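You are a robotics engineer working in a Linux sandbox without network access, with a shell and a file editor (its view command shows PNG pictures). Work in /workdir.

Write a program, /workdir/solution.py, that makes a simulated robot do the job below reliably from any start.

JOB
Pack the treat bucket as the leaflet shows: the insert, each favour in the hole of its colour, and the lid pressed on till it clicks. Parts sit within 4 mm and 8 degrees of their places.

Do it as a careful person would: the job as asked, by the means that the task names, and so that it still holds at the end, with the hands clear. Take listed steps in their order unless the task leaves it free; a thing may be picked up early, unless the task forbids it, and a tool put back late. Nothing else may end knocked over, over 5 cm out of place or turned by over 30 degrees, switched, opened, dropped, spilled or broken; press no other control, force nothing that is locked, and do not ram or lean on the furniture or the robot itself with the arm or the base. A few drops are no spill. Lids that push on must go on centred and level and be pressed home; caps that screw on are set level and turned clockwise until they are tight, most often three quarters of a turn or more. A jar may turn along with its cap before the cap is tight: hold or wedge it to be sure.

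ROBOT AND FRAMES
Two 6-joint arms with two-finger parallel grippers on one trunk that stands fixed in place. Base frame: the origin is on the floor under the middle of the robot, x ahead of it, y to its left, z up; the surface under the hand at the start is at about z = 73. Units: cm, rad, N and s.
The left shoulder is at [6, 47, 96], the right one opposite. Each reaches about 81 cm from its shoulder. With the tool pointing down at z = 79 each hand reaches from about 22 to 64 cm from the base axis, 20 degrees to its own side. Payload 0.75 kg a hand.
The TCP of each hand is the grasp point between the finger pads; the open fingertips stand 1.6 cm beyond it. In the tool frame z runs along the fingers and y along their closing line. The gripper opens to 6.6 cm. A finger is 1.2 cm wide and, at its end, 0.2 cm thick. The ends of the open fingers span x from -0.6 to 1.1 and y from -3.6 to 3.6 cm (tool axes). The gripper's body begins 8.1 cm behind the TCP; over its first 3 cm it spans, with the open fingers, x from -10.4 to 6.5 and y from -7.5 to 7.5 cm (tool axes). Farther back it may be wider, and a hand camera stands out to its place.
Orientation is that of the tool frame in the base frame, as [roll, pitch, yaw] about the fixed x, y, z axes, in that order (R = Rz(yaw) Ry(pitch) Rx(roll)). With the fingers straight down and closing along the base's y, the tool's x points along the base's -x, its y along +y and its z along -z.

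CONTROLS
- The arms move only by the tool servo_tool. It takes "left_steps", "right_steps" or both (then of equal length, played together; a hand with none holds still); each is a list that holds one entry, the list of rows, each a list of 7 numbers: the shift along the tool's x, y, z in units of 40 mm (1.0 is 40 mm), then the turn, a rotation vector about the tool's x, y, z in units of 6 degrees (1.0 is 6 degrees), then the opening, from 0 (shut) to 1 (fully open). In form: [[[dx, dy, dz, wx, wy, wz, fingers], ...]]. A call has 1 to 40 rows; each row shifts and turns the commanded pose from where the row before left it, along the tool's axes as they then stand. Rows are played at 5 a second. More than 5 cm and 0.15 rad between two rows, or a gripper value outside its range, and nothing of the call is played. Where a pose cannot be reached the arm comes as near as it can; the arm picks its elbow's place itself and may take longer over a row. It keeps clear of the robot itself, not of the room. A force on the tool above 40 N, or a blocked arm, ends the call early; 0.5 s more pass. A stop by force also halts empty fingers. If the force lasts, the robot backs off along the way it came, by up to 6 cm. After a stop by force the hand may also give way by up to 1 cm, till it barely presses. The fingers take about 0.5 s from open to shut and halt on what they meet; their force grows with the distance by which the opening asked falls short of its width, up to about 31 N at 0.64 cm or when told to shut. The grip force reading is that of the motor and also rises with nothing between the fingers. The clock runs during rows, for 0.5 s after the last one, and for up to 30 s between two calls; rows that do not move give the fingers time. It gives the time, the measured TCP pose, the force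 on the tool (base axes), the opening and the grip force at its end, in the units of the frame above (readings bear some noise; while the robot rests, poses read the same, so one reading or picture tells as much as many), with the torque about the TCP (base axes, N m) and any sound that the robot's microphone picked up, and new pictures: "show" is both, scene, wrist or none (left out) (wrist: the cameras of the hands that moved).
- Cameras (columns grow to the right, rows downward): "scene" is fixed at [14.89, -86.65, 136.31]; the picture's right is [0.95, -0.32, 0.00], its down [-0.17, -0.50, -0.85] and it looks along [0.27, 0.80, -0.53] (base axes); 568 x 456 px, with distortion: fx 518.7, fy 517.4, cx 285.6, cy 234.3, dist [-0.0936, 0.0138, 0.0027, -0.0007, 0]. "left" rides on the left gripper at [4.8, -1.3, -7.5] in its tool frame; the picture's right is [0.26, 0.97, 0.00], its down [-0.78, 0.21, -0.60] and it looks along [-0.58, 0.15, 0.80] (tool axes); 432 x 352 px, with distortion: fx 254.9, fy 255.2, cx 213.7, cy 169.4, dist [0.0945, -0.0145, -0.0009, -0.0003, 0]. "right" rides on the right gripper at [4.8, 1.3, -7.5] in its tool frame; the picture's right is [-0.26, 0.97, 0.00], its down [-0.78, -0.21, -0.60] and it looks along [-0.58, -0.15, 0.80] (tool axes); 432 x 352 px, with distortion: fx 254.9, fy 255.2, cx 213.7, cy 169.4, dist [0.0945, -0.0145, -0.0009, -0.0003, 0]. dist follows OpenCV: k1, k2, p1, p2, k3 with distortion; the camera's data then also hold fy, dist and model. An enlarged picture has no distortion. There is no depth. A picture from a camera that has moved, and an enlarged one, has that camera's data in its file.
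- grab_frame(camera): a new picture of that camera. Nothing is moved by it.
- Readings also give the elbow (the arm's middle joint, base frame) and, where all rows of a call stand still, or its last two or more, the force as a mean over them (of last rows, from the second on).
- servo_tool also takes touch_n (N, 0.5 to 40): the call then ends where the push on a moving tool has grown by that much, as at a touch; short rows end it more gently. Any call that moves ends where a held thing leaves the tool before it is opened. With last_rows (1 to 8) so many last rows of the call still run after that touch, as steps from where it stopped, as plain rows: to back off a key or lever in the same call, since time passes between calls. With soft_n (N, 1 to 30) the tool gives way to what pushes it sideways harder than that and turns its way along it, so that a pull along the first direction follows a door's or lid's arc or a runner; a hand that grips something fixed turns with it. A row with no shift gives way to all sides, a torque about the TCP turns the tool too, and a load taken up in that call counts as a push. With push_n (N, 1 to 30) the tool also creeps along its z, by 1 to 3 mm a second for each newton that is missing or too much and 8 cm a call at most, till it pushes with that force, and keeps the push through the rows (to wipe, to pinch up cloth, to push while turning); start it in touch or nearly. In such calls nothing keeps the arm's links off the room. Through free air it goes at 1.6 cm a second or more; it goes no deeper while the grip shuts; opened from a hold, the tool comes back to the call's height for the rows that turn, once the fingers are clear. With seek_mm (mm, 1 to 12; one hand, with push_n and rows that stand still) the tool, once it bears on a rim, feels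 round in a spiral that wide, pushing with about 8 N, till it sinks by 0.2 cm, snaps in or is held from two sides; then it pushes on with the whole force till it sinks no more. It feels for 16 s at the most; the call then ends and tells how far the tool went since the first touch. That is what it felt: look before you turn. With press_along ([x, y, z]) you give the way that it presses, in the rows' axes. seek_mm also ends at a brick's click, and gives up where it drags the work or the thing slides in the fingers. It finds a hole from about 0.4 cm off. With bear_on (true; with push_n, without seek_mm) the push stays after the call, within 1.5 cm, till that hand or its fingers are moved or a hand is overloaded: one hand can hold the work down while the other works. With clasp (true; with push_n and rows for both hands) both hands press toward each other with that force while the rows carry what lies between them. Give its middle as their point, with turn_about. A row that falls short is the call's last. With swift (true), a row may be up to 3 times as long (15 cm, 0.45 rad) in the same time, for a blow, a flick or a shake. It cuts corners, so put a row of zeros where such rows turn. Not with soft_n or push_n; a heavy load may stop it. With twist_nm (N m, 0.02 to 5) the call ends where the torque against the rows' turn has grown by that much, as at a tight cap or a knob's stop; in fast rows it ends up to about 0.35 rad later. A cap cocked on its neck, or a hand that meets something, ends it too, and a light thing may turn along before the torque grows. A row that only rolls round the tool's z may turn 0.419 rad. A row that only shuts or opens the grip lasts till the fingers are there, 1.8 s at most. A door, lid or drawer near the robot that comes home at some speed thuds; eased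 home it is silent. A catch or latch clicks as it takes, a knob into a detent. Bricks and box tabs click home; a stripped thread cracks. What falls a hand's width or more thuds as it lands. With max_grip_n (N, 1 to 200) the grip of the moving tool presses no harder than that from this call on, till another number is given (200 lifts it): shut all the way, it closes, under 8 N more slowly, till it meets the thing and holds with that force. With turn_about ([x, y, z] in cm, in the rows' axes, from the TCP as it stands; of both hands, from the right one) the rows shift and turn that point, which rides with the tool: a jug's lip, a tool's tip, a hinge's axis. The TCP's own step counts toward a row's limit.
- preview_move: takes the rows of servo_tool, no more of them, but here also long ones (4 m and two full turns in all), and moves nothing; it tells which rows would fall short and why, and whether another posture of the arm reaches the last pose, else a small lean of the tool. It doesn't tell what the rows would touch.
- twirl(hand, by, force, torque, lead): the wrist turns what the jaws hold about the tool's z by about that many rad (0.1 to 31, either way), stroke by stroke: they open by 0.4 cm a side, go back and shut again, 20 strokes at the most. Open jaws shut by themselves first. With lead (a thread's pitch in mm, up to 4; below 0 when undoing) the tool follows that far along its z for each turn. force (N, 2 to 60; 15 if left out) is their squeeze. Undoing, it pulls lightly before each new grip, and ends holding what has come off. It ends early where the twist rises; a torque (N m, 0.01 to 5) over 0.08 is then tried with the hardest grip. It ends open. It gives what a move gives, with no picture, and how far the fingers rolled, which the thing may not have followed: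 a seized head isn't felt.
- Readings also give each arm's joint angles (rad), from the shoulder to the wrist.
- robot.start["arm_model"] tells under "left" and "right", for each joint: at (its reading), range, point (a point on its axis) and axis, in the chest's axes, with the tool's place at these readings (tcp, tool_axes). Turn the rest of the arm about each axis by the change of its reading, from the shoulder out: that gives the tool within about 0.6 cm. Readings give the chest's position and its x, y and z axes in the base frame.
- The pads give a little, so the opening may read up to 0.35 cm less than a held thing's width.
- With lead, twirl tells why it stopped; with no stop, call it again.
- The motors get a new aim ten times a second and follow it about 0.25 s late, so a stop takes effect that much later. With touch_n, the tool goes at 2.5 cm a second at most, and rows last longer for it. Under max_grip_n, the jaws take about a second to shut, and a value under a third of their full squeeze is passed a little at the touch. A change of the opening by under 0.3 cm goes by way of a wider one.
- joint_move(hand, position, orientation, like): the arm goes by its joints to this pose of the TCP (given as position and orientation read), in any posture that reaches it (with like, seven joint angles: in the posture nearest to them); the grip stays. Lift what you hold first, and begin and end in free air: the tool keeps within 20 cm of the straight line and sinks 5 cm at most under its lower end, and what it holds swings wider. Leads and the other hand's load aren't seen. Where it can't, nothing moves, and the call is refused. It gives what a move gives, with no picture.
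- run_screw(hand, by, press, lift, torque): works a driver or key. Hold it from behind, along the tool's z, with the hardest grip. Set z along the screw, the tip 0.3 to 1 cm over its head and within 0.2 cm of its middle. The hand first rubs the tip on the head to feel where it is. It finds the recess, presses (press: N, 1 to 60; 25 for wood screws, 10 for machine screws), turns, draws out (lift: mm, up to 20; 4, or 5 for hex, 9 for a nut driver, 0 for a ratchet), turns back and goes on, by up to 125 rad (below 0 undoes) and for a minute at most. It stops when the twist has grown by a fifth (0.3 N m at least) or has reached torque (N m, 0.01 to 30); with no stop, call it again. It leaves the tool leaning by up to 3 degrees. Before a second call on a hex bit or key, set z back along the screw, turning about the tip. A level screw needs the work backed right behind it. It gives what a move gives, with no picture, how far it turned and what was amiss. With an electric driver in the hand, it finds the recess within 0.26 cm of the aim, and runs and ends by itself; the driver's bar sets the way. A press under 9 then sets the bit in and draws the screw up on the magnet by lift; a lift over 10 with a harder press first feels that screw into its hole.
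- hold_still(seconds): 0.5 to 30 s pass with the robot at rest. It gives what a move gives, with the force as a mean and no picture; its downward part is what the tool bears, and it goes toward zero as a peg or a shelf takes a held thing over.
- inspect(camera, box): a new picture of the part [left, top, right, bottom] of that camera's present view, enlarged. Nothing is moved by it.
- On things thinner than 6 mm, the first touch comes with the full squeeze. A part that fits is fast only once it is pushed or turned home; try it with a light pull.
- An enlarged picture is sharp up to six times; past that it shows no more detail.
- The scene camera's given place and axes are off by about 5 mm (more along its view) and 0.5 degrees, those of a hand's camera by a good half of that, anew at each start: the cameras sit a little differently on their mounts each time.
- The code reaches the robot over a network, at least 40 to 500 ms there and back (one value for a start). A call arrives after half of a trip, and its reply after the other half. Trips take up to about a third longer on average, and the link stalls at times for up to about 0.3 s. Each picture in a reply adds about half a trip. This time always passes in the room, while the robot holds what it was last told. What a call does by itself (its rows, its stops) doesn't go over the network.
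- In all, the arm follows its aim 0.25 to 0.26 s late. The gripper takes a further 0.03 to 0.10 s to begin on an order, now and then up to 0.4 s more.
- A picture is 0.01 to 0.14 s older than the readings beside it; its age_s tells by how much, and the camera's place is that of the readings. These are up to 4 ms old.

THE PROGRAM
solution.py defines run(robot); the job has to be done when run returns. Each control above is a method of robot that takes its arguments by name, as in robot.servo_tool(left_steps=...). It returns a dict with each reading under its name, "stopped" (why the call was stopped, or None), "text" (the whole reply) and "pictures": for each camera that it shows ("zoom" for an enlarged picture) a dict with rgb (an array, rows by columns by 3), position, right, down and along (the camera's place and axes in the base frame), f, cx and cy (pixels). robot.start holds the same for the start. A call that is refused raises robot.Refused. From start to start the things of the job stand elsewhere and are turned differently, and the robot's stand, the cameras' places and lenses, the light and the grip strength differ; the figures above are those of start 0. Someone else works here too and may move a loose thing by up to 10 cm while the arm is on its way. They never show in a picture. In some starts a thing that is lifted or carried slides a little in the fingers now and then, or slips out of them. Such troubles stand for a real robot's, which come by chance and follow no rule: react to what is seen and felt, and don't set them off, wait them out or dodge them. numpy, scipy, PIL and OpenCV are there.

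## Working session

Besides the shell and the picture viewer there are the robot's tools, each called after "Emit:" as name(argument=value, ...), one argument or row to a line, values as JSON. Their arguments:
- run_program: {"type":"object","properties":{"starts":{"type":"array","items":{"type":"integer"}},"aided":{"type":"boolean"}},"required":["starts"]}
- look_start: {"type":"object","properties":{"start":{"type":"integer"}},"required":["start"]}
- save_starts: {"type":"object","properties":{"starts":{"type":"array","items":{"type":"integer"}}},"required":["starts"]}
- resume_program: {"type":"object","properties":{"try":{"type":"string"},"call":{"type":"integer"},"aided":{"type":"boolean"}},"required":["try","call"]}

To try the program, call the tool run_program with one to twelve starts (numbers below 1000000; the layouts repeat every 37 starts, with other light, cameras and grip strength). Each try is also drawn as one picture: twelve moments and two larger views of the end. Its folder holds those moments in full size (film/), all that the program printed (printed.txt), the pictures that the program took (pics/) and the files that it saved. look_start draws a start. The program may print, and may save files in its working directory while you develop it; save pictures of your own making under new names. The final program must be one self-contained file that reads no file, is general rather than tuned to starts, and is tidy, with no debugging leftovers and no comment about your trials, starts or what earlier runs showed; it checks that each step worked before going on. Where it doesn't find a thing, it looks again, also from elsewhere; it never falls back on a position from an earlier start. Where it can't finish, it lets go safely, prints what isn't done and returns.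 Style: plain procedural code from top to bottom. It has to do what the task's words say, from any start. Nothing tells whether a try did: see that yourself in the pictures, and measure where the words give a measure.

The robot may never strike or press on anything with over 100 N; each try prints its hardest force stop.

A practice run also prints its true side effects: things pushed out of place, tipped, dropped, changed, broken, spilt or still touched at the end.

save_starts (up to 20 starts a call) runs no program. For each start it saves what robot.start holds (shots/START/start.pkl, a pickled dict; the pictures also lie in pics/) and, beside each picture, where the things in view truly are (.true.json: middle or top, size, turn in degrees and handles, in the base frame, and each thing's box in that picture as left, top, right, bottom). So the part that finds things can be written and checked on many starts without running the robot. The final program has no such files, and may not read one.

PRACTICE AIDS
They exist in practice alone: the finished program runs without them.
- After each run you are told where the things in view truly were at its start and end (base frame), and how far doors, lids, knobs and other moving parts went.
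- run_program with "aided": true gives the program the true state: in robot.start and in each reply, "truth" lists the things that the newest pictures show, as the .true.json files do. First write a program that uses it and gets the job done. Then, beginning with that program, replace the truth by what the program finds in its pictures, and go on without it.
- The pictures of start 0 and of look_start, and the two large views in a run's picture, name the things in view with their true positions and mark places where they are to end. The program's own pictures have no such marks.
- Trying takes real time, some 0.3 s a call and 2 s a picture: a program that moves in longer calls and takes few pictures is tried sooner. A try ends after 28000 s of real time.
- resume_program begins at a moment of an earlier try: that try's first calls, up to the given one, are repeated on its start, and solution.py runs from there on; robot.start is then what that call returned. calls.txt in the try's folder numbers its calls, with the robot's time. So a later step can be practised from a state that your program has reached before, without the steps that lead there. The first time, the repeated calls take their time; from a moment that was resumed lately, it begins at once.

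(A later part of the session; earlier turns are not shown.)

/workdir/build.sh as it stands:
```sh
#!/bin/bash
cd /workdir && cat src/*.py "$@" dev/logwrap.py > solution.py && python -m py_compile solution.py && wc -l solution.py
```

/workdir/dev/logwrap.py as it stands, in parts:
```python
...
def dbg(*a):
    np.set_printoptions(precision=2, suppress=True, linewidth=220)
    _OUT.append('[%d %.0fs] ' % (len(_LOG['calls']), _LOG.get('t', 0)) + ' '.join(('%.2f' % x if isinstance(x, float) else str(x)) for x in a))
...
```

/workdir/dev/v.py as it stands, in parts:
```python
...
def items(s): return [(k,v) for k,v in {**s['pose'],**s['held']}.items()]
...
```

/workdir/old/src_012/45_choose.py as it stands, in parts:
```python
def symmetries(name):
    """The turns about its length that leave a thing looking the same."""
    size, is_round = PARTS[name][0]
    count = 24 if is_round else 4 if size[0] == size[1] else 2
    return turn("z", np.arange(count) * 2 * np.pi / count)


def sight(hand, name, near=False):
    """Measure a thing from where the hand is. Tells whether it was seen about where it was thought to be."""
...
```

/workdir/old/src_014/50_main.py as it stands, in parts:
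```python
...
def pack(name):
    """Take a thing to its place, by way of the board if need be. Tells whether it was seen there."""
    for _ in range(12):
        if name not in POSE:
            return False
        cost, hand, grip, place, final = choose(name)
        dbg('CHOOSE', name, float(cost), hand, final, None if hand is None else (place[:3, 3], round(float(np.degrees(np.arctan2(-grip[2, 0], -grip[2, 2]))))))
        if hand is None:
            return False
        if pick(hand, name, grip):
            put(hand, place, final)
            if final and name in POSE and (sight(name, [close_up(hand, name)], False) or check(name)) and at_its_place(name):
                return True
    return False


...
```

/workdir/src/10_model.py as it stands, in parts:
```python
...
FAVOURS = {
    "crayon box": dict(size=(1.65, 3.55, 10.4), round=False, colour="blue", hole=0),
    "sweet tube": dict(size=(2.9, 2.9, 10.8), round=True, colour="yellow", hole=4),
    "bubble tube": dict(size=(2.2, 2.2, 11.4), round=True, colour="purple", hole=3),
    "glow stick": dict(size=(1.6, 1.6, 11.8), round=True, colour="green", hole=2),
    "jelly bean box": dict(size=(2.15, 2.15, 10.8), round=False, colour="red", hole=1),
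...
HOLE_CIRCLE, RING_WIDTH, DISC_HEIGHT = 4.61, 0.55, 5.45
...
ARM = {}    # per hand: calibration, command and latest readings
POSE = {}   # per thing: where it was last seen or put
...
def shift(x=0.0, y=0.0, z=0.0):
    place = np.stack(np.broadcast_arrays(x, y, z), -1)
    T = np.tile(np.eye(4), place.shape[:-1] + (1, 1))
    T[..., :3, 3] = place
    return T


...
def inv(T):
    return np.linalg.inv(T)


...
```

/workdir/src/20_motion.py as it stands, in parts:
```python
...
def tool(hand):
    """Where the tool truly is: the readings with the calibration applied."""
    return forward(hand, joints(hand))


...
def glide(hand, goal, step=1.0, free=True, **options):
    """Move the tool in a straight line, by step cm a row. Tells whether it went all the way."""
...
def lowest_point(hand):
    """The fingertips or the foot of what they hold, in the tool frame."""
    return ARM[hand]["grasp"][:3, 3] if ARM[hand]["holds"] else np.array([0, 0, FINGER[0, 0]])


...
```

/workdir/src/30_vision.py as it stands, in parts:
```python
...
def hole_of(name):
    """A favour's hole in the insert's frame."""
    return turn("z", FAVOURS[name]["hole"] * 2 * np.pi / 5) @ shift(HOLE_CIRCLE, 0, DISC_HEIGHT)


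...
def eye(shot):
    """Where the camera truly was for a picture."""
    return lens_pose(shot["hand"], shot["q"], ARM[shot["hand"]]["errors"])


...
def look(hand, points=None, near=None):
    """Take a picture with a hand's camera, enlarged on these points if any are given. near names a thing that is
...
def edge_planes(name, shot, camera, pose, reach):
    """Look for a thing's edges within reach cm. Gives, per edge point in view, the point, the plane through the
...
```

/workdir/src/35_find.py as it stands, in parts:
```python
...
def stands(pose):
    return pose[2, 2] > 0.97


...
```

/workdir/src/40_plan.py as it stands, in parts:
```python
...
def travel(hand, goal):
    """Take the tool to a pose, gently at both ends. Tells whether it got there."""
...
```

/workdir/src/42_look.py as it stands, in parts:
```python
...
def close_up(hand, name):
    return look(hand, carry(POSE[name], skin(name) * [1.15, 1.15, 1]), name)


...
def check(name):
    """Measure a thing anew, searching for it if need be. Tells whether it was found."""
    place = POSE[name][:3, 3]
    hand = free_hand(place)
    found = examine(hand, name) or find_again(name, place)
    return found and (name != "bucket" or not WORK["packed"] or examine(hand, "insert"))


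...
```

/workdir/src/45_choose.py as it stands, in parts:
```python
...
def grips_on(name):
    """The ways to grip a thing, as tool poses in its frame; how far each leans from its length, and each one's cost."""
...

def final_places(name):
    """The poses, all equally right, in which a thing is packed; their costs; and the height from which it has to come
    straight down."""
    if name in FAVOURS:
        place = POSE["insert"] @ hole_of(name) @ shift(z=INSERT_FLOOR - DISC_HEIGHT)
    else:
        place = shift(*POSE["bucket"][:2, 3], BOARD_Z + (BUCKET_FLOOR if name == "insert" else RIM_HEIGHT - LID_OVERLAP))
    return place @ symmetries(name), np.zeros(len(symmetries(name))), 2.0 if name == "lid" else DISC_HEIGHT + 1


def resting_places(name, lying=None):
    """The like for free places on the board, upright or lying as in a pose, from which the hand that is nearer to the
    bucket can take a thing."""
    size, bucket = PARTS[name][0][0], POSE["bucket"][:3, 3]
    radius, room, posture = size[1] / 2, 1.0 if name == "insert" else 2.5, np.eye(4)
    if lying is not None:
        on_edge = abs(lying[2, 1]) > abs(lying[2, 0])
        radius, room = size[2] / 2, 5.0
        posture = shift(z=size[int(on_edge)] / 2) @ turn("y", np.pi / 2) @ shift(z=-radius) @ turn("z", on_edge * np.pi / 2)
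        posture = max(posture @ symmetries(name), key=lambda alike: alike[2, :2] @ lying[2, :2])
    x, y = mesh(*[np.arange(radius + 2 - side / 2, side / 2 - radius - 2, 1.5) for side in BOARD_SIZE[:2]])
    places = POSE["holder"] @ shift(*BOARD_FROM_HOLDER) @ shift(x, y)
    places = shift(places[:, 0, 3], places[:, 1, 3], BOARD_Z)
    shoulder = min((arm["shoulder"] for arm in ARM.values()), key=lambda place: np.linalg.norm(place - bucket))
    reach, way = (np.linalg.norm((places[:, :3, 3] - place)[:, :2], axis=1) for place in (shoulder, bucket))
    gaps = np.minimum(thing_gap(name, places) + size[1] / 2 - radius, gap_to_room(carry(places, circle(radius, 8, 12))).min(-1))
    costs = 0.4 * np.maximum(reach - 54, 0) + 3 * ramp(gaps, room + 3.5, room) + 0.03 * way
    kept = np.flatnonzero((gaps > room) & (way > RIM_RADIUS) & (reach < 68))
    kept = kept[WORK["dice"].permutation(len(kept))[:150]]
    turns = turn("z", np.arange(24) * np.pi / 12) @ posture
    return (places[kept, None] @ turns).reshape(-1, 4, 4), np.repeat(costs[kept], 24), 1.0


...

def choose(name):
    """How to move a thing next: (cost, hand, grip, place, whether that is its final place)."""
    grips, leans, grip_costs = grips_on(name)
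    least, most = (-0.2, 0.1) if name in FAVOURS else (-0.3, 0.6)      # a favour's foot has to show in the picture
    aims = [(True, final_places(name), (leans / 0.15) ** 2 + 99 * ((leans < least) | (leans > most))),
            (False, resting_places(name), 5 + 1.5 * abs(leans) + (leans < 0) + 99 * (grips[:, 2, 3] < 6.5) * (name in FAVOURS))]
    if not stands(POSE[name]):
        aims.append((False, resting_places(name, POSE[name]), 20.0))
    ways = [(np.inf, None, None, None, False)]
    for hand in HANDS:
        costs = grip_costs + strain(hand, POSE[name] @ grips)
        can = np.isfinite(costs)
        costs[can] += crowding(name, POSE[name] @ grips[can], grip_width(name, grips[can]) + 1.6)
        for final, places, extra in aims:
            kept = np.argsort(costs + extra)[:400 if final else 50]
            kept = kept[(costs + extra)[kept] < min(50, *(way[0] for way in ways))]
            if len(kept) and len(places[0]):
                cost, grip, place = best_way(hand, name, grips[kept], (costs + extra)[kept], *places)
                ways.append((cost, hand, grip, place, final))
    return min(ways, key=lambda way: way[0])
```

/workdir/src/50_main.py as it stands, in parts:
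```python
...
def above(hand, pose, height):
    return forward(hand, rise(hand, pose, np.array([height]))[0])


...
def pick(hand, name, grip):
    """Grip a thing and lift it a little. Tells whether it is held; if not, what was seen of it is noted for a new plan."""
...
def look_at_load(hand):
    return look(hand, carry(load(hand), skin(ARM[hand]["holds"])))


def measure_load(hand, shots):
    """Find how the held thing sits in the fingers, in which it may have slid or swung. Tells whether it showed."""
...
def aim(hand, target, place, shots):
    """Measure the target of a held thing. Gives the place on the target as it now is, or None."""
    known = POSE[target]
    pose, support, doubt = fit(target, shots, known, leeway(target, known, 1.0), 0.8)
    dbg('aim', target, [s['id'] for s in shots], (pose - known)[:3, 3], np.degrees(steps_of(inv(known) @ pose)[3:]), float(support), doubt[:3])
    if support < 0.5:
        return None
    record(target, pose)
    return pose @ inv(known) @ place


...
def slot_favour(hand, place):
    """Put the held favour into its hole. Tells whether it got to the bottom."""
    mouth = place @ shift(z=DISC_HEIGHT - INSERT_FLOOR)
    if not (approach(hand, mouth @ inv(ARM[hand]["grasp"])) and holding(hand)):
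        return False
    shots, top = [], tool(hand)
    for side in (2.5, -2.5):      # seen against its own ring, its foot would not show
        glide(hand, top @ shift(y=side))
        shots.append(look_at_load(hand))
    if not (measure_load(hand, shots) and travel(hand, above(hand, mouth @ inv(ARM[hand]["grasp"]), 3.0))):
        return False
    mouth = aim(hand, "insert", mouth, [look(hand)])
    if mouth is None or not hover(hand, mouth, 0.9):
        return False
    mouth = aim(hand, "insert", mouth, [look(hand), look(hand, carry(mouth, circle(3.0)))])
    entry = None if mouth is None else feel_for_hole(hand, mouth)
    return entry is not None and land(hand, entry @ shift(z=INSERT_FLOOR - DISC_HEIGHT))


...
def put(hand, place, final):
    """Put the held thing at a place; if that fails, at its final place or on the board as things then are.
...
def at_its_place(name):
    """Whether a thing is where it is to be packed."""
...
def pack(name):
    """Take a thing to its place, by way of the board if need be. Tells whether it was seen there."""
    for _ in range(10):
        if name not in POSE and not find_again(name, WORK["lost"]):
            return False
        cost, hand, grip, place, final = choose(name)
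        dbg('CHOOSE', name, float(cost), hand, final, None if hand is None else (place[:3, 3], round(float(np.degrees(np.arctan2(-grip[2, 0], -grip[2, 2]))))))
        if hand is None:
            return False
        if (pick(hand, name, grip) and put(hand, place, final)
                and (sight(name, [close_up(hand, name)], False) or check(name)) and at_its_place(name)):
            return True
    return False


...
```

View /workdir/out/a.png

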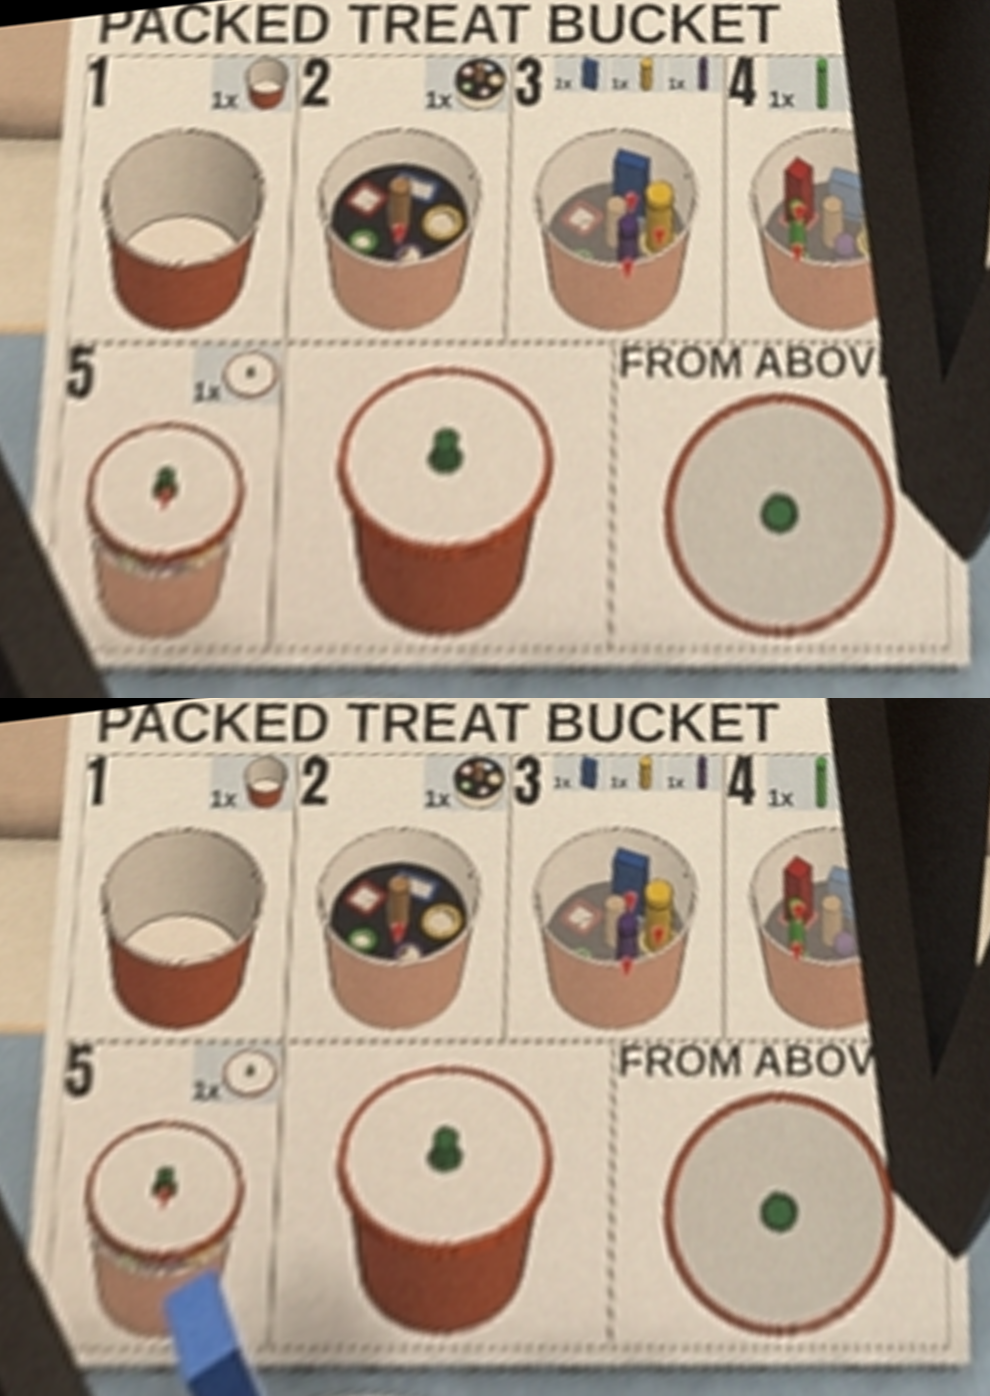

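```bash
cd /workdir && export OMP_NUM_THREADS=1; python - <<'EOF'
p='src/45_choose.py'; s=open(p).read()
s=s.replace('''    return place @ symmetries(name), np.zeros(len(symmetries(name))), 2.0 if name == "lid" else DISC_HEIGHT + 1
''','''    places = place @ symmetries(name)
    costs = np.zeros(len(places))
    if name == "insert":    # the boxes can be gripped in few ways only, so their holes had better be near
        boxes = sum(places @ hole_of(other) for other, favour in FAVOURS.items() if not favour["round"]) / 2
        costs = 0.7 * np.maximum(np.linalg.norm((boxes[:, :3, 3] - packing_shoulder())[:, :2], axis=1) - 50, 0)
    return places, costs - costs.min(), 2.0 if name == "lid" else DISC_HEIGHT + 1
''')
s=s.replace('''def final_places(name):''','''def packing_shoulder():
    """The shoulder that is nearer to the bucket."""
    return min((arm["shoulder"] for arm in ARM.values()), key=lambda place: np.linalg.norm(place - POSE["bucket"][:3, 3]))


def final_places(name):''')
s=s.replace('''    shoulder = min((arm["shoulder"] for arm in ARM.values()), key=lambda place: np.linalg.norm(place - bucket))
''','').replace('for place in (shoulder, bucket))','for place in (packing_shoulder(), bucket))')
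a=s.index('def choose(name)'); b=s.index('    ways = [(np.inf')
s=s[:a]+'''def choose(name, reluctance):
    """How to move a thing next: (cost, hand, grip, place, whether that is its final place). reluctance is the cost of
    setting it down on the way."""
    grips, leans, grip_costs = grips_on(name)
    final_costs = (leans / 0.15) ** 2 + 99 * ((leans < -0.3) | (leans > 0.6))
    if name in FAVOURS:     # its foot hides behind its top at one end of the range, and leaves the picture at the other
        final_costs += 99 * (leans < -0.2) + 8 * (leans > 0.1)
    resting_costs = reluctance + 1.5 * abs(leans) + (leans < 0) + 99 * (grips[:, 2, 3] < 6.5) * (name in FAVOURS)
    aims = [(True, final_places(name), final_costs), (False, resting_places(name), resting_costs)]
    if not stands(POSE[name]):
        aims.append((False, resting_places(name, POSE[name]), reluctance + 15.0))
'''+s[b:]
s=s.replace('< min(50, *','< min(90, *')
open(p,'w').write(s)
p='src/50_main.py'; s=open(p).read()
s=s.replace('''    for _ in range(10):
        if name not in POSE and''','''    reluctance = 5
    for _ in range(10):
        if name not in POSE and''').replace('= choose(name)','= choose(name, reluctance)')
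s=s.replace('''        if (pick(hand, name, grip) and put(hand, place, final)
                and (sight(name, [close_up(hand, name)], False) or check(name)) and at_its_place(name)):
            return True
''','''        if pick(hand, name, grip):
            reluctance += 5
            if put(hand, place, final) and (sight(name, [close_up(hand, name)], False) or check(name)) and at_its_place(name):
                return True
''')
s=s.replace('''    shots, top = [], tool(hand)
    for side in (2.5, -2.5):      # seen against its own ring, its foot would not show
        glide(hand, top @ shift(y=side))
        shots.append(look_at_load(hand))
    if not (measure_load(hand, shots) and travel(hand, above(hand, mouth @ inv(ARM[hand]["grasp"]), 3.0))):
        return False
    mouth = aim(hand, "insert", mouth, [look(hand)])
''','''    shots, top = [], tool(hand) @ shift(12 * max(ARM[hand]["grasp"][0, 3] / 9, 0))
    for side in (2.5, -2.5):      # seen against its own ring, its foot would not show
        glide(hand, top @ shift(y=side))
        shots.append(look_at_load(hand))
    mouth = aim(hand, "insert", mouth, [look(hand)])
    if mouth is None or not (measure_load(hand, shots) and travel(hand, above(hand, mouth @ inv(ARM[hand]["grasp"]), 3.0))):
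        return False
    mouth = aim(hand, "insert", mouth, [look(hand)])
''').replace('shift(12 * max(ARM[hand]["grasp"][0, 3] / 9, 0))','shift(1.5 * max(lowest_point(hand)[0], 0))')
s=s.replace('''    known = POSE[target]
    pose, support, doubt''','''    known = POSE[target]
    if sum(len(edge_planes(target, shot, eye(shot), known, 0.3)[2]) for shot in shots) < 40:
        dbg('aim: out of view', [s['id'] for s in shots])
        return place
    pose, support, doubt''').replace('''Gives the place on the target as it now is, or None."""''','''Gives the place on the target as it now is, or None if the pictures ought
    to show the target and do not."""''')
open(p,'w').write(s)
EOF
sed -i 's/choose(name)/choose(name,5+5*hop)/' dev/t12.py
./build.sh; (python dev/t12.py 3 17 19 23 27 > out/p0.txt 2>&1 & python dev/t12.py 29 34 36 13 26 > out/p1.txt 2>&1; wait); cat out/p0.txt out/p1.txt
```

```text
1502 solution.py
3 |ins r35:8 R0:0 |cra l30:7 R-10:2 |swe l0:6 R0:2 |bub l25:6 R5:2 |glo l0:5 R5:1 |jel l15:6 R0:2 |lid R0:2 990 10s
17 |ins L-10:3 |cra l0:7 R-5:4 |swe L0:3 |bub L5:3 |glo l0:6 R-5:1 |jel l0:7 R0:2 |lid R0:2 757 7s
19 |ins l0:8 R10:2 |cra l0:6 R-10:2 |swe l30:6 R0:2 |bub l35:8 R-10:3 |glo l10:6 R-5:1 |jel l40:7 R0:2 |lid R0:2 1091 9s
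23 |ins l0:7 R5:1 |cra l0:6 R-10:2 |swe l0:6 R0:3 |bub l30:6 R-10:5 |glo l0:6 R-10:2 |jel l20:6 R0:2 |lid R5:2 1076 10s
27 |ins L-5:1 |cra l90:15 L-10:3 |swe l75:12 L0:2 |bub L-10:4 |glo l0:8 R5:1 |jel L0:4 |lid R0:2 815 7s
29 |ins l0:7 R5:1 |cra l5:6 R-5:3 |swe l0:6 R0:2 |bub l10:6 R5:2 |glo l0:6 R-5:1 |jel l0:6 R0:2 |lid R0:2 1044 13s
34 |ins L-15:5 |cra l0:6 R-10:2 |swe l0:6 R0:2 |bub L5:3 |glo l0:5 R5:0 |jel l0:6 R0:2 |lid R0:2 814 8s
36 |ins l0:8 R5:1 |cra l0:6 R-10:2 |swe l50:14 R0:3 |bub l35:7 R-10:2 |glo l5:6 R5:1 |jel l30:7 R0:2 |lid R0:2 1070 10s
13 |ins R10:2 |cra l0:6 R-10:2 |swe l35:7 R0:2 |bub l35:7 R0:1 |glo l5:6 R5:0 |jel l30:7 R0:2 |lid R0:2 932 9s
26 |ins l0:8 R-10:2 |cra l35:7 R-10:2 |swe l10:6 R0:2 |bub l20:6 R5:1 |glo l0:6 R5:0 |jel l10:6 R0:2 |lid R0:2 1026 11s
```

Emit:
run_program(
  starts=[1,4,7,10,12,13,15,16,18,19,20,23],
  aided=true,
)

```text
start 1: the program ran to its end; ended at 813 s after 610 calls; force stops 0; side effects: none; picture: runs/015_start1/film.png
truly, at the start (base frame, cm): treat bucket middle [39.1, -12.0, 81.1], turned -86.0 degrees; card insert middle [36.6, 11.8, 79.9], turned -1.0 degrees; bubble tube middle [51.0, 3.0, 79.8], turned -87.0 degrees; sweet tube middle [58.0, 22.6, 79.3], turned 11.0 degrees; crayon box middle [58.4, 28.6, 79.1], turned -8.0 degrees; jelly bean box middle [50.7, 8.8, 79.5], turned -87.0 degrees; glow stick middle [50.1, 20.4, 80.0], turned -87.0 degrees; bucket lid middle [42.1, -36.3, 75.8], turned -87.0 degrees; favour holder middle [50.4, 14.8, 74.5], turned -87.0 degrees; bucket kit board middle [49.3, -12.4, 73.4], turned -87.0 degrees
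truly, at the end (base frame, cm): treat bucket middle [39.2, -11.9, 81.1], turned -86.0 degrees; card insert middle [39.2, -11.8, 80.8], turned -15.0 degrees; bubble tube middle [40.8, -16.2, 80.7], turned -38.0 degrees; sweet tube middle [43.9, -11.6, 80.4], turned 104.0 degrees; crayon box middle [40.4, -7.3, 80.2], turned -14.0 degrees; jelly bean box middle [35.4, -9.4, 80.4], turned -123.0 degrees; glow stick middle [35.7, -14.8, 80.9], turned -137.0 degrees; bucket lid middle [39.2, -11.9, 89.4], turned -56.0 degrees; winding peg middle [46.5, 57.8, 76.1], turned -90.0 degrees; winding peg middle [46.5, 62.2, 76.1], turned -90.0 degrees; winding peg middle [51.0, 57.8, 76.1], turned -90.0 degrees; winding peg middle [51.0, 62.2, 76.1], turned -90.0 degrees; spool spindle middle [55.5, 57.8, 79.0], turned -90.0 degrees; crank handle middle [55.5, 62.2, 77.3], turned -90.0 degrees

start 4: the program ran to its end; ended at 1013 s after 581 calls; force stops 0; side effects: none; picture: runs/015_start4/film.png
truly, at the start (base frame, cm): treat bucket middle [45.7, -19.5, 81.1], turned 106.0 degrees; card insert middle [35.7, 1.7, 79.9], turned -90.0 degrees; bubble tube middle [52.8, -1.6, 79.8], turned -88.0 degrees; sweet tube middle [45.6, 18.8, 79.3], turned 133.0 degrees; crayon box middle [46.2, 4.6, 79.1], turned -60.0 degrees; jelly bean box middle [52.6, 4.2, 79.5], turned -88.0 degrees; glow stick middle [52.1, 15.8, 80.0], turned -88.0 degrees; bucket lid middle [46.5, -45.3, 75.8], turned -57.0 degrees; winding peg middle [46.5, 57.2, 76.1], turned -90.0 degrees; winding peg middle [46.5, 52.8, 76.1], turned -90.0 degrees; winding peg middle [51.0, 57.2, 76.1], turned -90.0 degrees; crank handle middle [55.5, 57.2, 77.3], turned -90.0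 degrees; winding peg middle [51.0, 52.8, 76.1], turned -90.0 degrees; bucket kit board middle [51.0, -17.0, 73.4], turned -88.0 degrees; spool spindle middle [55.5, 52.8, 79.0], turned -90.0 degrees; leaflet middle [69.3, -16.2, 87.2], turned -88.0 degrees
truly, at the end (base frame, cm): treat bucket middle [45.8, -19.5, 81.1], turned 106.0 degrees; card insert middle [45.9, -19.5, 80.8], turned 90.0 degrees; bubble tube middle [49.7, -16.8, 80.7], turned -97.0 degrees; sweet tube middle [44.5, -15.1, 80.4], turned -29.0 degrees; crayon box middle [41.2, -19.5, 80.2], turned -90.0 degrees; jelly bean box middle [44.5, -23.8, 80.4], turned -18.0 degrees; glow stick middle [49.6, -22.3, 80.9], turned -31.0 degrees; bucket lid middle [45.8, -19.5, 89.4], turned -27.0 degrees; winding peg middle [46.5, 52.8, 76.1], turned -90.0 degrees; winding peg middle [51.0, 57.2, 76.1], turned -90.0 degrees; spool spindle middle [55.5, 52.8, 79.0], turned -90.0 degrees; crank handle middle [55.5, 57.2, 77.3], turned -90.0 degrees

start 7: the program ran to its end; ended at 739 s after 570 calls; force stops 0; side effects: none; picture: runs/015_start7/film.png
truly, at the start (base frame, cm): treat bucket middle [38.8, -17.9, 81.1], turned 179.0 degrees; card insert middle [33.2, 9.9, 79.9], turned 60.0 degrees; bubble tube middle [49.5, 0.8, 79.8], turned -90.0 degrees; sweet tube middle [49.2, -4.0, 79.3], turned -46.0 degrees; crayon box middle [58.2, 23.4, 79.1], turned -75.0 degrees; jelly bean box middle [49.5, 6.6, 79.5], turned -90.0 degrees; glow stick middle [49.5, 18.2, 80.0], turned -90.0 degrees; bucket lid middle [38.5, -38.0, 75.8], turned -90.0 degrees; favour holder middle [49.5, 12.6, 74.5], turned -90.0 degrees; bucket kit board middle [47.0, -14.5, 73.4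], turned -90.0 degrees; leaflet middle [65.4, -14.5, 87.2], turned -90.0 degrees
truly, at the end (base frame, cm): treat bucket middle [39.0, -17.9, 81.1], turned 180.0 degrees; card insert middle [39.0, -17.8, 80.8], turned 46.0 degrees; bubble tube middle [43.5, -18.4, 80.7], turned 7.0 degrees; sweet tube middle [41.1, -13.6, 80.4], turned -42.0 degrees; crayon box middle [35.6, -14.6, 80.2], turned 46.0 degrees; jelly bean box middle [34.9, -20.0, 80.4], turned -152.0 degrees; glow stick middle [39.8, -22.3, 80.9], turned -79.0 degrees; bucket lid middle [39.0, -17.9, 89.4], turned -59.0 degrees; winding peg middle [46.5, 57.8, 76.1], turned -90.0 degrees; ball of twine middle [34.2, -67.6, 76.6], turned -110.0 degrees; winding peg middle [46.5, 62.2, 76.1], turned -90.0 degrees; winding peg middle [51.0, 57.8, 76.1], turned -90.0 degrees; cauldron shade middle [47.5, -62.5, 74.6], turned -90.0 degrees; winding peg middle [51.0, 62.2, 76.1], turned -90.0 degrees; spool spindle middle [55.5, 57.8, 79.0], turned -90.0 degrees; crank handle middle [55.5, 62.2, 77.3], turned -90.0 degrees

start 10: the program ran to its end; ended at 906 s after 529 calls; force stops 0; side effects: none; picture: runs/015_start10/film.png
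truly, at the start (base frame, cm): treat bucket middle [40.5, -25.0, 81.1], turned 175.0 degrees; card insert middle [33.1, 2.9, 79.9], turned -145.0 degrees; bubble tube middle [49.6, -3.0, 79.8], turned -88.0 degrees; sweet tube middle [41.6, 19.9, 79.3], turned 60.0 degrees; crayon box middle [56.3, 11.5, 79.1], turned 138.0 degrees; jelly bean box middle [49.4, 2.8, 79.5], turned -88.0 degrees; glow stick middle [49.0, 14.4, 80.0], turned -88.0 degrees; bucket lid middle [37.1, -49.4, 75.8], turned -102.0 degrees; favour holder middle [49.2, 8.9, 74.5], turned -88.0 degrees; bucket kit board middle [47.6, -18.3, 73.4], turned -88.0 degrees; leaflet middle [66.0, -17.7, 87.2], turned -88.0 degrees
truly, at the end (base frame, cm): treat bucket middle [40.6, -24.9, 81.1], turned 175.0 degrees; card insert middle [40.7, -24.9, 80.8], turned -180.0 degrees; bubble tube middle [37.9, -21.2, 80.7], turned -12.0 degrees; sweet tube middle [36.4, -26.2, 80.4], turned -15.0 degrees; crayon box middle [40.7, -29.5, 80.2], turned -180.0 degrees; jelly bean box middle [45.1, -26.2, 80.4], turned 72.0 degrees; glow stick middle [43.3, -21.2, 80.9], turned 66.0 degrees; bucket lid middle [40.6, -24.9, 89.4], turned -72.0 degrees; ball of twine middle [33.5, -70.3, 76.6], turned -123.0 degrees; spool spindle middle [55.5, 52.8, 79.0], turned -90.0 degrees; cauldron shade middle [47.5, -67.5, 74.6], turned -90.0 degrees

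start 12: the program ran to its end; ended at 891 s after 637 calls; force stops 0; side effects: none; picture: runs/015_start12/film.png
truly, at the start (base frame, cm): treat bucket middle [37.8, -13.4, 81.1], turned 92.0 degrees; card insert middle [36.4, 9.2, 79.9], turned 138.0 degrees; bubble tube middle [52.6, 1.9, 79.8], turned -91.0 degrees; sweet tube middle [40.6, 23.9, 79.3], turned 58.0 degrees; crayon box middle [58.7, 26.8, 79.1], turned 106.0 degrees; jelly bean box middle [52.8, 7.7, 79.5], turned -91.0 degrees; glow stick middle [53.0, 19.3, 80.0], turned -91.0 degrees; bucket lid middle [41.9, -42.9, 75.8], turned 92.0 degrees; bucket kit board middle [49.8, -13.3, 73.4], turned -91.0 degrees; leaflet middle [68.2, -13.7, 87.2], turned -91.0 degrees; favour holder middle [52.9, 13.8, 74.5], turned -91.0 degrees
truly, at the end (base frame, cm): treat bucket middle [37.9, -13.1, 81.1], turned 93.0 degrees; card insert middle [38.0, -13.1, 80.8], turned 121.0 degrees; bubble tube middle [39.7, -8.9, 80.7], turned 56.0 degrees; sweet tube middle [34.6, -10.1, 80.4], turned -74.0 degrees; crayon box middle [34.0, -15.5, 80.2], turned -58.0 degrees; jelly bean box middle [39.2, -17.6, 80.4], turned -77.0 degrees; glow stick middle [42.6, -13.4, 80.9], turned -19.0 degrees; bucket lid middle [37.9, -13.1, 89.4], turned 137.0 degrees; ball of twine middle [34.9, -65.0, 76.6], turned -82.0 degrees; winding peg middle [46.5, 57.8, 76.1], turned -90.0 degrees; winding peg middle [46.5, 62.2, 76.1], turned -90.0 degrees; winding peg middle [51.0, 57.8, 76.1], turned -90.0 degrees; cauldron shade middle [47.5, -62.5, 74.6], turned -90.0 degrees; winding peg middle [51.0, 62.2, 76.1], turned -90.0 degrees; spool spindle middle [55.5, 57.8, 79.0], turned -90.0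 degrees; crank handle middle [55.5, 62.2, 77.3], turned -90.0 degrees

start 13: the program ran to its end; ended at 929 s after 684 calls; force stops 0; side effects: none; picture: runs/015_start13/film.png
truly, at the start (base frame, cm): treat bucket middle [47.6, -16.6, 81.1], turned -172.0 degrees; card insert middle [38.4, 4.2, 79.9], turned 176.0 degrees; bubble tube middle [54.8, 0.3, 79.8], turned -95.0 degrees; sweet tube middle [65.0, 16.6, 79.3], turned -177.0 degrees; crayon box middle [40.4, 17.9, 79.1], turned -152.0 degrees; jelly bean box middle [55.3, 6.1, 79.5], turned -95.0 degrees; glow stick middle [56.3, 17.6, 80.0], turned -95.0 degrees; bucket lid middle [43.6, -43.3, 75.8], turned -96.0 degrees; favour holder middle [55.8, 12.1, 74.5], turned -95.0 degrees; bucket kit board middle [51.0, -14.8, 73.4], turned -95.0 degrees
truly, at the end (base frame, cm): treat bucket middle [47.6, -16.6, 81.1], turned -173.0 degrees; card insert middle [47.5, -16.6, 80.8], turned 150.0 degrees; bubble tube middle [47.0, -12.1, 80.7], turned 45.0 degrees; sweet tube middle [43.0, -15.6, 80.4], turned 81.0 degrees; crayon box middle [45.3, -20.6, 80.2], turned 150.0 degrees; jelly bean box middle [50.7, -20.0, 80.4], turned -48.0 degrees; glow stick middle [51.8, -14.7, 80.9], turned -157.0 degrees; bucket lid middle [47.6, -16.6, 89.4], turned -81.0 degrees; winding peg middle [46.5, 52.8, 76.1], turned -90.0 degrees; winding peg middle [46.5, 57.2, 76.1], turned -90.0 degrees; winding peg middle [51.0, 52.8, 76.1], turned -90.0 degrees; winding peg middle [51.0, 57.2, 76.1], turned -90.0 degrees; ball of twine middle [31.3, -69.4, 76.6], turned -101.0 degrees; spool spindle middle [55.5, 52.8, 79.0], turned -90.0 degrees; crank handle middle [55.5, 57.2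, 77.3], turned -90.0 degrees; cauldron shade middle [47.5, -67.5, 74.6], turned -90.0 degrees

start 15: the program ran to its end; ended at 983 s after 646 calls; force stops 0; side effects: none; picture: runs/015_start15/film.png
truly, at the start (base frame, cm): treat bucket middle [36.3, -16.9, 81.1], turned -166.0 degrees; card insert middle [34.5, 7.0, 79.9], turned -65.0 degrees; bubble tube middle [49.5, 0.8, 79.8], turned -90.0 degrees; sweet tube middle [55.0, 35.9, 74.4], turned -2.0 degrees; crayon box middle [35.0, 21.4, 79.1], turned 66.0 degrees; jelly bean box middle [49.5, 6.6, 79.5], turned -90.0 degrees; glow stick middle [49.5, 18.2, 80.0], turned -90.0 degrees; bucket lid middle [39.3, -40.7, 75.8], turned 8.0 degrees; favour holder middle [49.5, 12.6, 74.5], turned -90.0 degrees; bucket kit board middle [47.0, -14.5, 73.4], turned -90.0 degrees
truly, at the end (base frame, cm): treat bucket middle [36.4, -16.8, 81.1], turned -166.0 degrees; card insert middle [36.4, -16.7, 80.8], turned -74.0 degrees; bubble tube middle [33.6, -20.4, 80.7], turned -140.0 degrees; sweet tube middle [39.0, -20.4, 80.4], turned -105.0 degrees; crayon box middle [40.8, -15.3, 80.2], turned 106.0 degrees; jelly bean box middle [36.6, -12.0, 80.4], turned -1.0 degrees; glow stick middle [32.2, -15.2, 80.9], turned 159.0 degrees; bucket lid middle [36.4, -16.8, 89.4], turned 38.0 degrees; ball of twine middle [36.3, -63.8, 76.6], turned -106.0 degrees; winding peg middle [46.5, 57.8, 76.1], turned -90.0 degrees; winding peg middle [46.5, 62.2, 76.1], turned -90.0 degrees; winding peg middle [51.0, 57.8, 76.1], turned -90.0 degrees; cauldron shade middle [47.5, -62.5, 74.6], turned -90.0 degrees; winding peg middle [51.0, 62.2, 76.1], turned -90.0 degrees; spool spindle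 middle [55.5, 57.8, 79.0], turned -90.0 degrees; crank handle middle [55.5, 62.2, 77.3], turned -90.0 degrees

start 16: the program ran to its end; ended at 953 s after 586 calls; force stops 0; side effects: none; picture: runs/015_start16/film.png
truly, at the start (base frame, cm): treat bucket middle [37.3, -17.6, 81.1], turned -83.0 degrees; card insert middle [36.5, 4.3, 79.9], turned 4.0 degrees; bubble tube middle [49.5, 0.8, 79.8], turned -90.0 degrees; sweet tube middle [36.6, 22.7, 79.3], turned -127.0 degrees; crayon box middle [57.5, 24.5, 79.1], turned 145.0 degrees; jelly bean box middle [49.5, 6.6, 79.5], turned -90.0 degrees; glow stick middle [49.5, 18.2, 80.0], turned -90.0 degrees; bucket lid middle [36.6, -40.0, 75.8], turned 170.0 degrees; bucket kit board middle [47.0, -14.5, 73.4], turned -90.0 degrees; leaflet middle [65.4, -14.5, 87.2], turned -90.0 degrees; favour holder middle [49.5, 12.6, 74.5], turned -90.0 degrees
truly, at the end (base frame, cm): treat bucket middle [37.4, -17.6, 81.1], turned -84.0 degrees; card insert middle [37.4, -17.7, 80.8], turned 150.0 degrees; bubble tube middle [37.0, -13.1, 80.7], turned 126.0 degrees; sweet tube middle [32.8, -16.8, 80.4], turned 146.0 degrees; crayon box middle [35.1, -21.7, 80.2], turned 151.0 degrees; jelly bean box middle [40.5, -21.0, 80.4], turned 42.0 degrees; glow stick middle [41.6, -15.7, 80.9], turned -169.0 degrees; bucket lid middle [37.4, -17.6, 89.4], turned -161.0 degrees; winding peg middle [46.5, 57.8, 76.1], turned -90.0 degrees; winding peg middle [46.5, 62.2, 76.1], turned -90.0 degrees; winding peg middle [51.0, 57.8, 76.1], turned -90.0 degrees; cauldron shade middle [47.5, -62.5, 74.6], turned -90.0 degrees; winding peg middle [51.0, 62.2, 76.1], turned -90.0 degrees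; spool spindle middle [55.5, 57.8, 79.0], turned -90.0 degrees; crank handle middle [55.5, 62.2, 77.3], turned -90.0 degrees

start 18: the program ran to its end; ended at 1070 s after 618 calls; force stops 0; side effects: none; picture: runs/015_start18/film.png
truly, at the start (base frame, cm): treat bucket middle [39.5, -13.8, 81.1], turned -90.0 degrees; card insert middle [35.2, 7.7, 79.9], turned -65.0 degrees; bubble tube middle [50.1, 1.4, 79.8], turned -90.0 degrees; sweet tube middle [59.8, 10.3, 79.3], turned -95.0 degrees; crayon box middle [56.6, 21.4, 79.1], turned -135.0 degrees; jelly bean box middle [50.1, 7.2, 79.5], turned -90.0 degrees; glow stick middle [50.2, 18.8, 80.0], turned -90.0 degrees; bucket lid middle [36.1, -40.3, 75.8], turned -5.0 degrees; bucket kit board middle [47.5, -13.9, 73.4], turned -90.0 degrees; leaflet middle [65.9, -14.1, 87.2], turned -90.0 degrees; favour holder middle [50.2, 13.2, 74.5], turned -90.0 degrees
truly, at the end (base frame, cm): treat bucket middle [39.8, -13.8, 81.1], turned -89.0 degrees; card insert middle [39.8, -13.8, 80.8], turned 76.0 degrees; bubble tube middle [44.1, -12.0, 80.7], turned 53.0 degrees; sweet tube middle [39.5, -9.1, 80.4], turned 60.0 degrees; crayon box middle [35.3, -12.6, 80.2], turned 76.0 degrees; jelly bean box middle [37.3, -17.7, 80.4], turned -121.0 degrees; glow stick middle [42.8, -17.2, 80.9], turned -66.0 degrees; bucket lid middle [39.8, -13.8, 89.4], turned 25.0 degrees; winding peg middle [46.5, 57.8, 76.1], turned -90.0 degrees; winding peg middle [46.5, 62.2, 76.1], turned -90.0 degrees; winding peg middle [51.0, 57.8, 76.1], turned -90.0 degrees; cauldron shade middle [47.5, -62.5, 74.6], turned -90.0 degrees; winding peg middle [51.0, 62.2, 76.1], turned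 -90.0 degrees; spool spindle middle [55.5, 57.8, 79.0], turned -90.0 degrees; crank handle middle [55.5, 62.2, 77.3], turned -90.0 degrees

start 19: the program ran to its end; ended at 830 s after 623 calls; force stops 0; side effects: none; picture: runs/015_start19/film.png
truly, at the start (base frame, cm): treat bucket middle [48.3, -11.9, 81.1], turned -91.0 degrees; card insert middle [42.8, 13.3, 79.9], turned -123.0 degrees; bubble tube middle [59.1, 3.2, 79.8], turned -91.0 degrees; sweet tube middle [65.2, 19.1, 79.3], turned 173.0 degrees; crayon box middle [48.5, 28.5, 79.1], turned 70.0 degrees; jelly bean box middle [59.2, 9.0, 79.5], turned -91.0 degrees; glow stick middle [59.5, 20.6, 80.0], turned -91.0 degrees; bucket lid middle [47.3, -44.8, 75.8], turned -179.0 degrees; bucket kit board middle [56.3, -12.1, 73.4], turned -91.0 degrees; favour holder middle [59.4, 15.0, 74.5], turned -91.0 degrees; leaflet middle [74.7, -12.5, 87.2], turned -91.0 degrees
truly, at the end (base frame, cm): treat bucket middle [48.3, -11.7, 81.1], turned -92.0 degrees; card insert middle [48.3, -11.7, 80.8], turned 105.0 degrees; bubble tube middle [51.2, -8.0, 80.7], turned 109.0 degrees; sweet tube middle [45.8, -7.8, 80.4], turned 11.0 degrees; crayon box middle [43.8, -13.0, 80.2], turned -75.0 degrees; jelly bean box middle [48.2, -16.3, 80.4], turned -93.0 degrees; glow stick middle [52.7, -13.2, 80.9], turned -7.0 degrees; bucket lid middle [48.3, -11.7, 89.4], turned 106.0 degrees; winding peg middle [51.5, 57.8, 76.1], turned -90.0 degrees; ball of twine middle [43.4, -66.9, 76.6], turned -94.0 degrees; winding peg middle [56.0, 57.8, 76.1], turned -90.0 degrees; cauldron shade middle [52.5, -62.5, 74.6], turned -90.0 degrees

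start 20: the program ran to its end; ended at 1325 s after 789 calls; force stops 0; side effects: none; picture: runs/015_start20/film.png
truly, at the start (base frame, cm): treat bucket middle [41.9, -12.2, 81.1], turned -89.0 degrees; card insert middle [32.8, 14.1, 79.9], turned -94.0 degrees; bubble tube middle [52.1, 3.3, 79.8], turned -89.0 degrees; sweet tube middle [43.7, 2.6, 79.3], turned -73.0 degrees; crayon box middle [45.3, 28.3, 79.1], turned 37.0 degrees; jelly bean box middle [51.9, 9.1, 79.5], turned -89.0 degrees; glow stick middle [51.7, 20.7, 80.0], turned -89.0 degrees; bucket lid middle [35.7, -42.0, 75.8], turned 179.0 degrees; favour holder middle [51.8, 15.2, 74.5], turned -89.0 degrees; bucket kit board middle [49.9, -12.0, 73.4], turned -89.0 degrees; leaflet middle [68.2, -11.6, 87.2], turned -89.0 degrees
truly, at the end (base frame, cm): treat bucket middle [40.8, -11.1, 81.1], turned -79.0 degrees; card insert middle [40.8, -11.1, 80.8], turned 175.0 degrees; bubble tube middle [38.5, -7.1, 80.7], turned 92.0 degrees; sweet tube middle [36.4, -12.2, 80.4], turned 34.0 degrees; crayon box middle [40.5, -15.8, 80.2], turned -5.0 degrees; jelly bean box middle [45.1, -12.9, 80.4], turned 157.0 degrees; glow stick middle [43.8, -7.6, 80.9], turned -128.0 degrees; bucket lid middle [40.8, -11.1, 89.4], turned -138.0 degrees; ball of twine middle [29.4, -63.7, 76.6], turned -67.0 degrees; winding peg middle [46.5, 57.8, 76.1], turned -90.0 degrees; winding peg middle [46.5, 62.2, 76.1], turned -90.0 degrees; winding peg middle [51.0, 57.8, 76.1], turned -90.0 degrees; winding peg middle [51.0, 62.2, 76.1], turned -90.0 degrees; cauldron shade middle [47.5, -62.5, 74.6], turned -90.0 degrees; spool spindle middle [55.5, 57.8, 79.0], turned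 -90.0 degrees; crank handle middle [55.5, 62.2, 77.3], turned -90.0 degrees

start 23: the program ran to its end; ended at 1622 s after 1083 calls; force stops 7, the hardest at 56 N; side effects: treat bucket is still touched; picture: runs/015_start23/film.png
truly, at the start (base frame, cm): treat bucket middle [48.6, -10.0, 81.1], turned -69.0 degrees; card insert middle [39.9, 12.4, 79.9], turned -99.0 degrees; bubble tube middle [56.4, 6.3, 79.8], turned -90.0 degrees; sweet tube middle [50.9, 33.5, 79.3], turned -56.0 degrees; crayon box middle [42.0, 28.8, 79.1], turned -62.0 degrees; jelly bean box middle [56.4, 12.1, 79.5], turned -90.0 degrees; glow stick middle [56.5, 23.7, 80.0], turned -90.0 degrees; bucket lid middle [41.3, -38.7, 75.8], turned -170.0 degrees; favour holder middle [56.5, 18.2, 74.5], turned -90.0 degrees; bucket kit board middle [53.8, -9.0, 73.4], turned -90.0 degrees
truly, at the end (base frame, cm): treat bucket middle [27.2, -17.5, 81.8], turned -84.0 degrees; card insert middle [27.0, -17.7, 81.6], turned 81.0 degrees; sweet tube middle [26.3, -15.9, 77.2], turned -80.0 degrees; crayon box middle [23.1, -15.5, 81.8], turned -99.0 degrees; glow stick middle [30.2, -20.2, 83.7], turned -134.0 degrees; bucket lid middle [32.1, -10.9, 83.1], turned 149.0 degrees; ball of twine middle [39.9, -62.6, 76.6], turned -86.0 degrees; cauldron shade middle [52.5, -57.5, 74.6], turned -90.0 degrees; winding peg middle [51.5, 62.8, 76.1], turned -90.0 degrees; winding peg middle [51.5, 67.2, 76.1], turned -90.0 degrees
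Not packed: lid
```

```bash
cd /workdir; grep -c . runs/015_start23/dbg.txt; grep -v "calib\|locate\|creep\|align\|watch\|sight\|gripped\|aim\|load" runs/015_start23/dbg.txt | sed 's/array(//; s/  */ /g' | cut -c1-190 | head -90
```

```text
496
[63 156s] CHOOSE insert 7.22 left False ([34.37, 2.83, 73.9 ]), 0)
[70 167s] MOVED insert [ 4.59 5.92 -0.14] [28, 29]
[72 170s] CHOOSE insert 7.22 left False ([34.37, 2.83, 73.9 ]), 0)
[97 198s] landed [ 0.04 -0.08 0.04] [ 0.04 -0.13 0.08]
[100 203s] CHOOSE insert 0.61 right True ([48.69, -9.92, 74.8 ]), 5)
[138 256s] landed [0.19 0.09 0.17] [-0.1 0.47 0.04]
[142 260s] at its place insert [ 0.01 -0.01 -0.04] [-0.15 -0.54 -1.65]
[142 260s] CHOOSE crayon box 5.60 left False ([34.72, -1.3 , 73.9 ]), 0)
[168 299s] landed [-0.04 -0.14 -0.21] [-0.44 -0.06 -0.37]
[171 304s] CHOOSE crayon box 2.22 right True ([ 44.14, -10.98, 75.01]), -5)
[225 365s] landed [ 0.05 0.05 -0.19] [-0.06 -0.16 -0.03]
[229 369s] at its place crayon box [-0.09 0.03 -0.13] [-0.09 -0.71 0.35]
[229 369s] CHOOSE sweet tube 5.55 left False ([34.39, -1.62, 73.9 ]), 0)
[254 406s] landed [-0.04 -0.02 -0. ] [-0.05 0.23 -0.1 ]
[257 412s] CHOOSE sweet tube 3.56 right True ([46.16, -5.95, 75.05]), -10)
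[312 482s] landed [-0.01 -0.01 -0.08] [-0.03 -0.08 0.03]
[316 486s] at its place sweet tube [-0.02 0.03 0.14] [-0.14 0.93 0.02]
[316 486s] CHOOSE bubble tube 10.44 right False ([ 33.94, -15.47, 73.9 ]), 90)
[347 549s] CHOOSE bubble tube 6.41 left False ([34.04, -1.97, 73.9 ]), 30)
[353 556s] MOVED bubble tube [ 3.57 13.46 0.04] [100, 101]
[368 581s] CHOOSE bubble tube 6.38 left False ([34.02, -4.97, 73.9 ]), 30)
[374 588s] MOVED bubble tube [ 4.01 13.29 0.04] [110, 111]
[389 614s] CHOOSE bubble tube 6.40 left False ([35.54, -1.98, 73.9 ]), 30)
[417 646s] landed [ 0.23 -0.1 0.05] [-0.34 -0.29 0.19]
[420 651s] CHOOSE bubble tube 4.86 right True ([51.47, -6.39, 74.92]), -10)
[469 713s] landed [-0.01 -0.01 0.25] [-0.2 -0.51 -0.23]
[473 718s] at its place bubble tube [-0.04 0.12 0.35] [ 0.12 0.07 -0.26]
[473 718s] CHOOSE glow stick 5.54 left False ([33.74, -0.77, 73.9 ]), 0)
[499 759s] landed [ 0.12 -0.02 -0.02] [-0.15 -0.37 0.01]
[502 764s] CHOOSE glow stick 2.24 right True ([ 52.79, -11.71, 74.89]), -10)
[548 824s] landed [0.15 0.08 0.01] [-0.33 -0.17 -0.02]
[552 829s] at its place glow stick [-0.12 0.1 0.09] [-0.34 -0.46 -0.14]
[552 829s] CHOOSE jelly bean box 6.26 left False ([33.99, -4.99, 73.9 ]), 20)
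[585 875s] landed [ 0.34 -0.56 -0.03] [-1.14 -0.27 -0.22]
[588 880s] CHOOSE jelly bean box 1.65 right True ([ 48.25, -14.8 , 74.96]), 0)
[629 928s] BLOCKED [0. 0.] [-0.08 -0.01 -0.07] 178
[650 947s] landed [ 0.04 0.03 -0.12] [ 0.06 -0.01 -0.1 ]
[654 952s] at its place jelly bean box [-0.09 -0. 0.07] [ 1.01 -0.19 0.54]
[654 952s] CHOOSE lid 2.37 right True ([48.69, -9.92, 87.6 ]), 5)
[689 997s] press 15 [0.13 0.09 0.33] [ 0.18 -0.67 0.18] None
[690 999s] press 22 [0.28 0.24 0.34] [ 0.47 -1.66 0.26] None
[691 1002s] press 30 [0.67 0.48 0.32] [ 0.84 -3.17 0.32] None
[691 1002s] PUT FAILED 2.05
[715 1047s] landed [ 0.1 -0.06 -0.04] [ 0.02 -0.19 0.02]
[718 1051s] CHOOSE lid 2.36 right True ([48.5 , -9.63, 87.6 ]), 5)
[757 1095s] press 15 [0.09 0.25 0.35] [ 0.27 -1.26 0.59] None
[758 1097s] press 22 [0.17 0.36 0.34] [ 0.38 -2.01 0.78] None
[759 1099s] press 30 [0.34 0.58 0.28] [ 0.51 -3.18 1.29] None
[759 1099s] PUT FAILED 2.08
[781 1143s] landed [-0.02 -0.03 -0.09] [ 0.01 -0.09 0.03]
[784 1148s] CHOOSE lid 2.36 right True ([48.55, -9.53, 87.6 ]), 5)
[817 1185s] press 15 [0.41 0.32 0.24] [ 0.77 -1.98 0.72] None
[818 1187s] press 22 [0.49 0.58 0.17] [ 1.01 -3.17 0.83] None
[819 1190s] SOUND heard snap
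[819 1190s] press 30 [ 0.44 0.97 -0.37] [ 1.29 -3.92 0.91] snap
[826 1200s] at its place lid [ 0.75 0.72 -0.42] [0.1 0.01 0.89]
[826 1200s] CHOOSE lid 2.98 right True ([48.55, -9.53, 87.6 ]), 5)
[841 1217s] MOVED bucket [ 4.6 -9.25 -0. ] [224, 225]
[893 1309s] PUT FAILED 2.04
[941 1392s] STOPPED stopped in row 5 (right hand): the force on the tool passed its limit at 43 N (the readings are from after the stop); the commanded pose is now the measured one
[941 1392s] PUT FAILED 2.05
[946 1396s] STOPPED stopped in row 4 (right hand): the force on the tool passed its limit at 40 N (the readings are from after the stop); the commanded pose is now the measured one
[946 1396s] PUT FAILED 2.05
[951 1401s] STOPPED stopped in row 4 (right hand): the force on the tool passed its limit at 47 N (the readings are from after the stop); the commanded pose is now the measured one
[951 1401s] PUT FAILED 2.05
[956 1405s] STOPPED stopped in row 4 (right hand): the force on the tool passed its limit at 54 N (the readings are from after the stop); the commanded pose is now the measured one
[956 1405s] PUT FAILED 2.06
[961 1410s] STOPPED stopped in row 5 (right hand): the force on the tool passed its limit at 43 N (the readings are from after the stop); the commanded pose is now the measured one
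[961 1410s] PUT FAILED 2.05
[966 1415s] STOPPED stopped in row 6 (right hand): the force on the tool passed its limit at 56 N (the readings are from after the stop); the commanded pose is now the measured one
[966 1415s] PUT FAILED 2.05
[971 1420s] STOPPED stopped in row 7 (right hand): the force on the tool passed its limit at 40 N (the readings are from after the stop); the commanded pose is now the measured one
[971 1420s] PUT FAILED 2.03
[976 1426s] CHOOSE lid 12.05 right True ([59.15, -9.17, 87.6 ]), 25)
```

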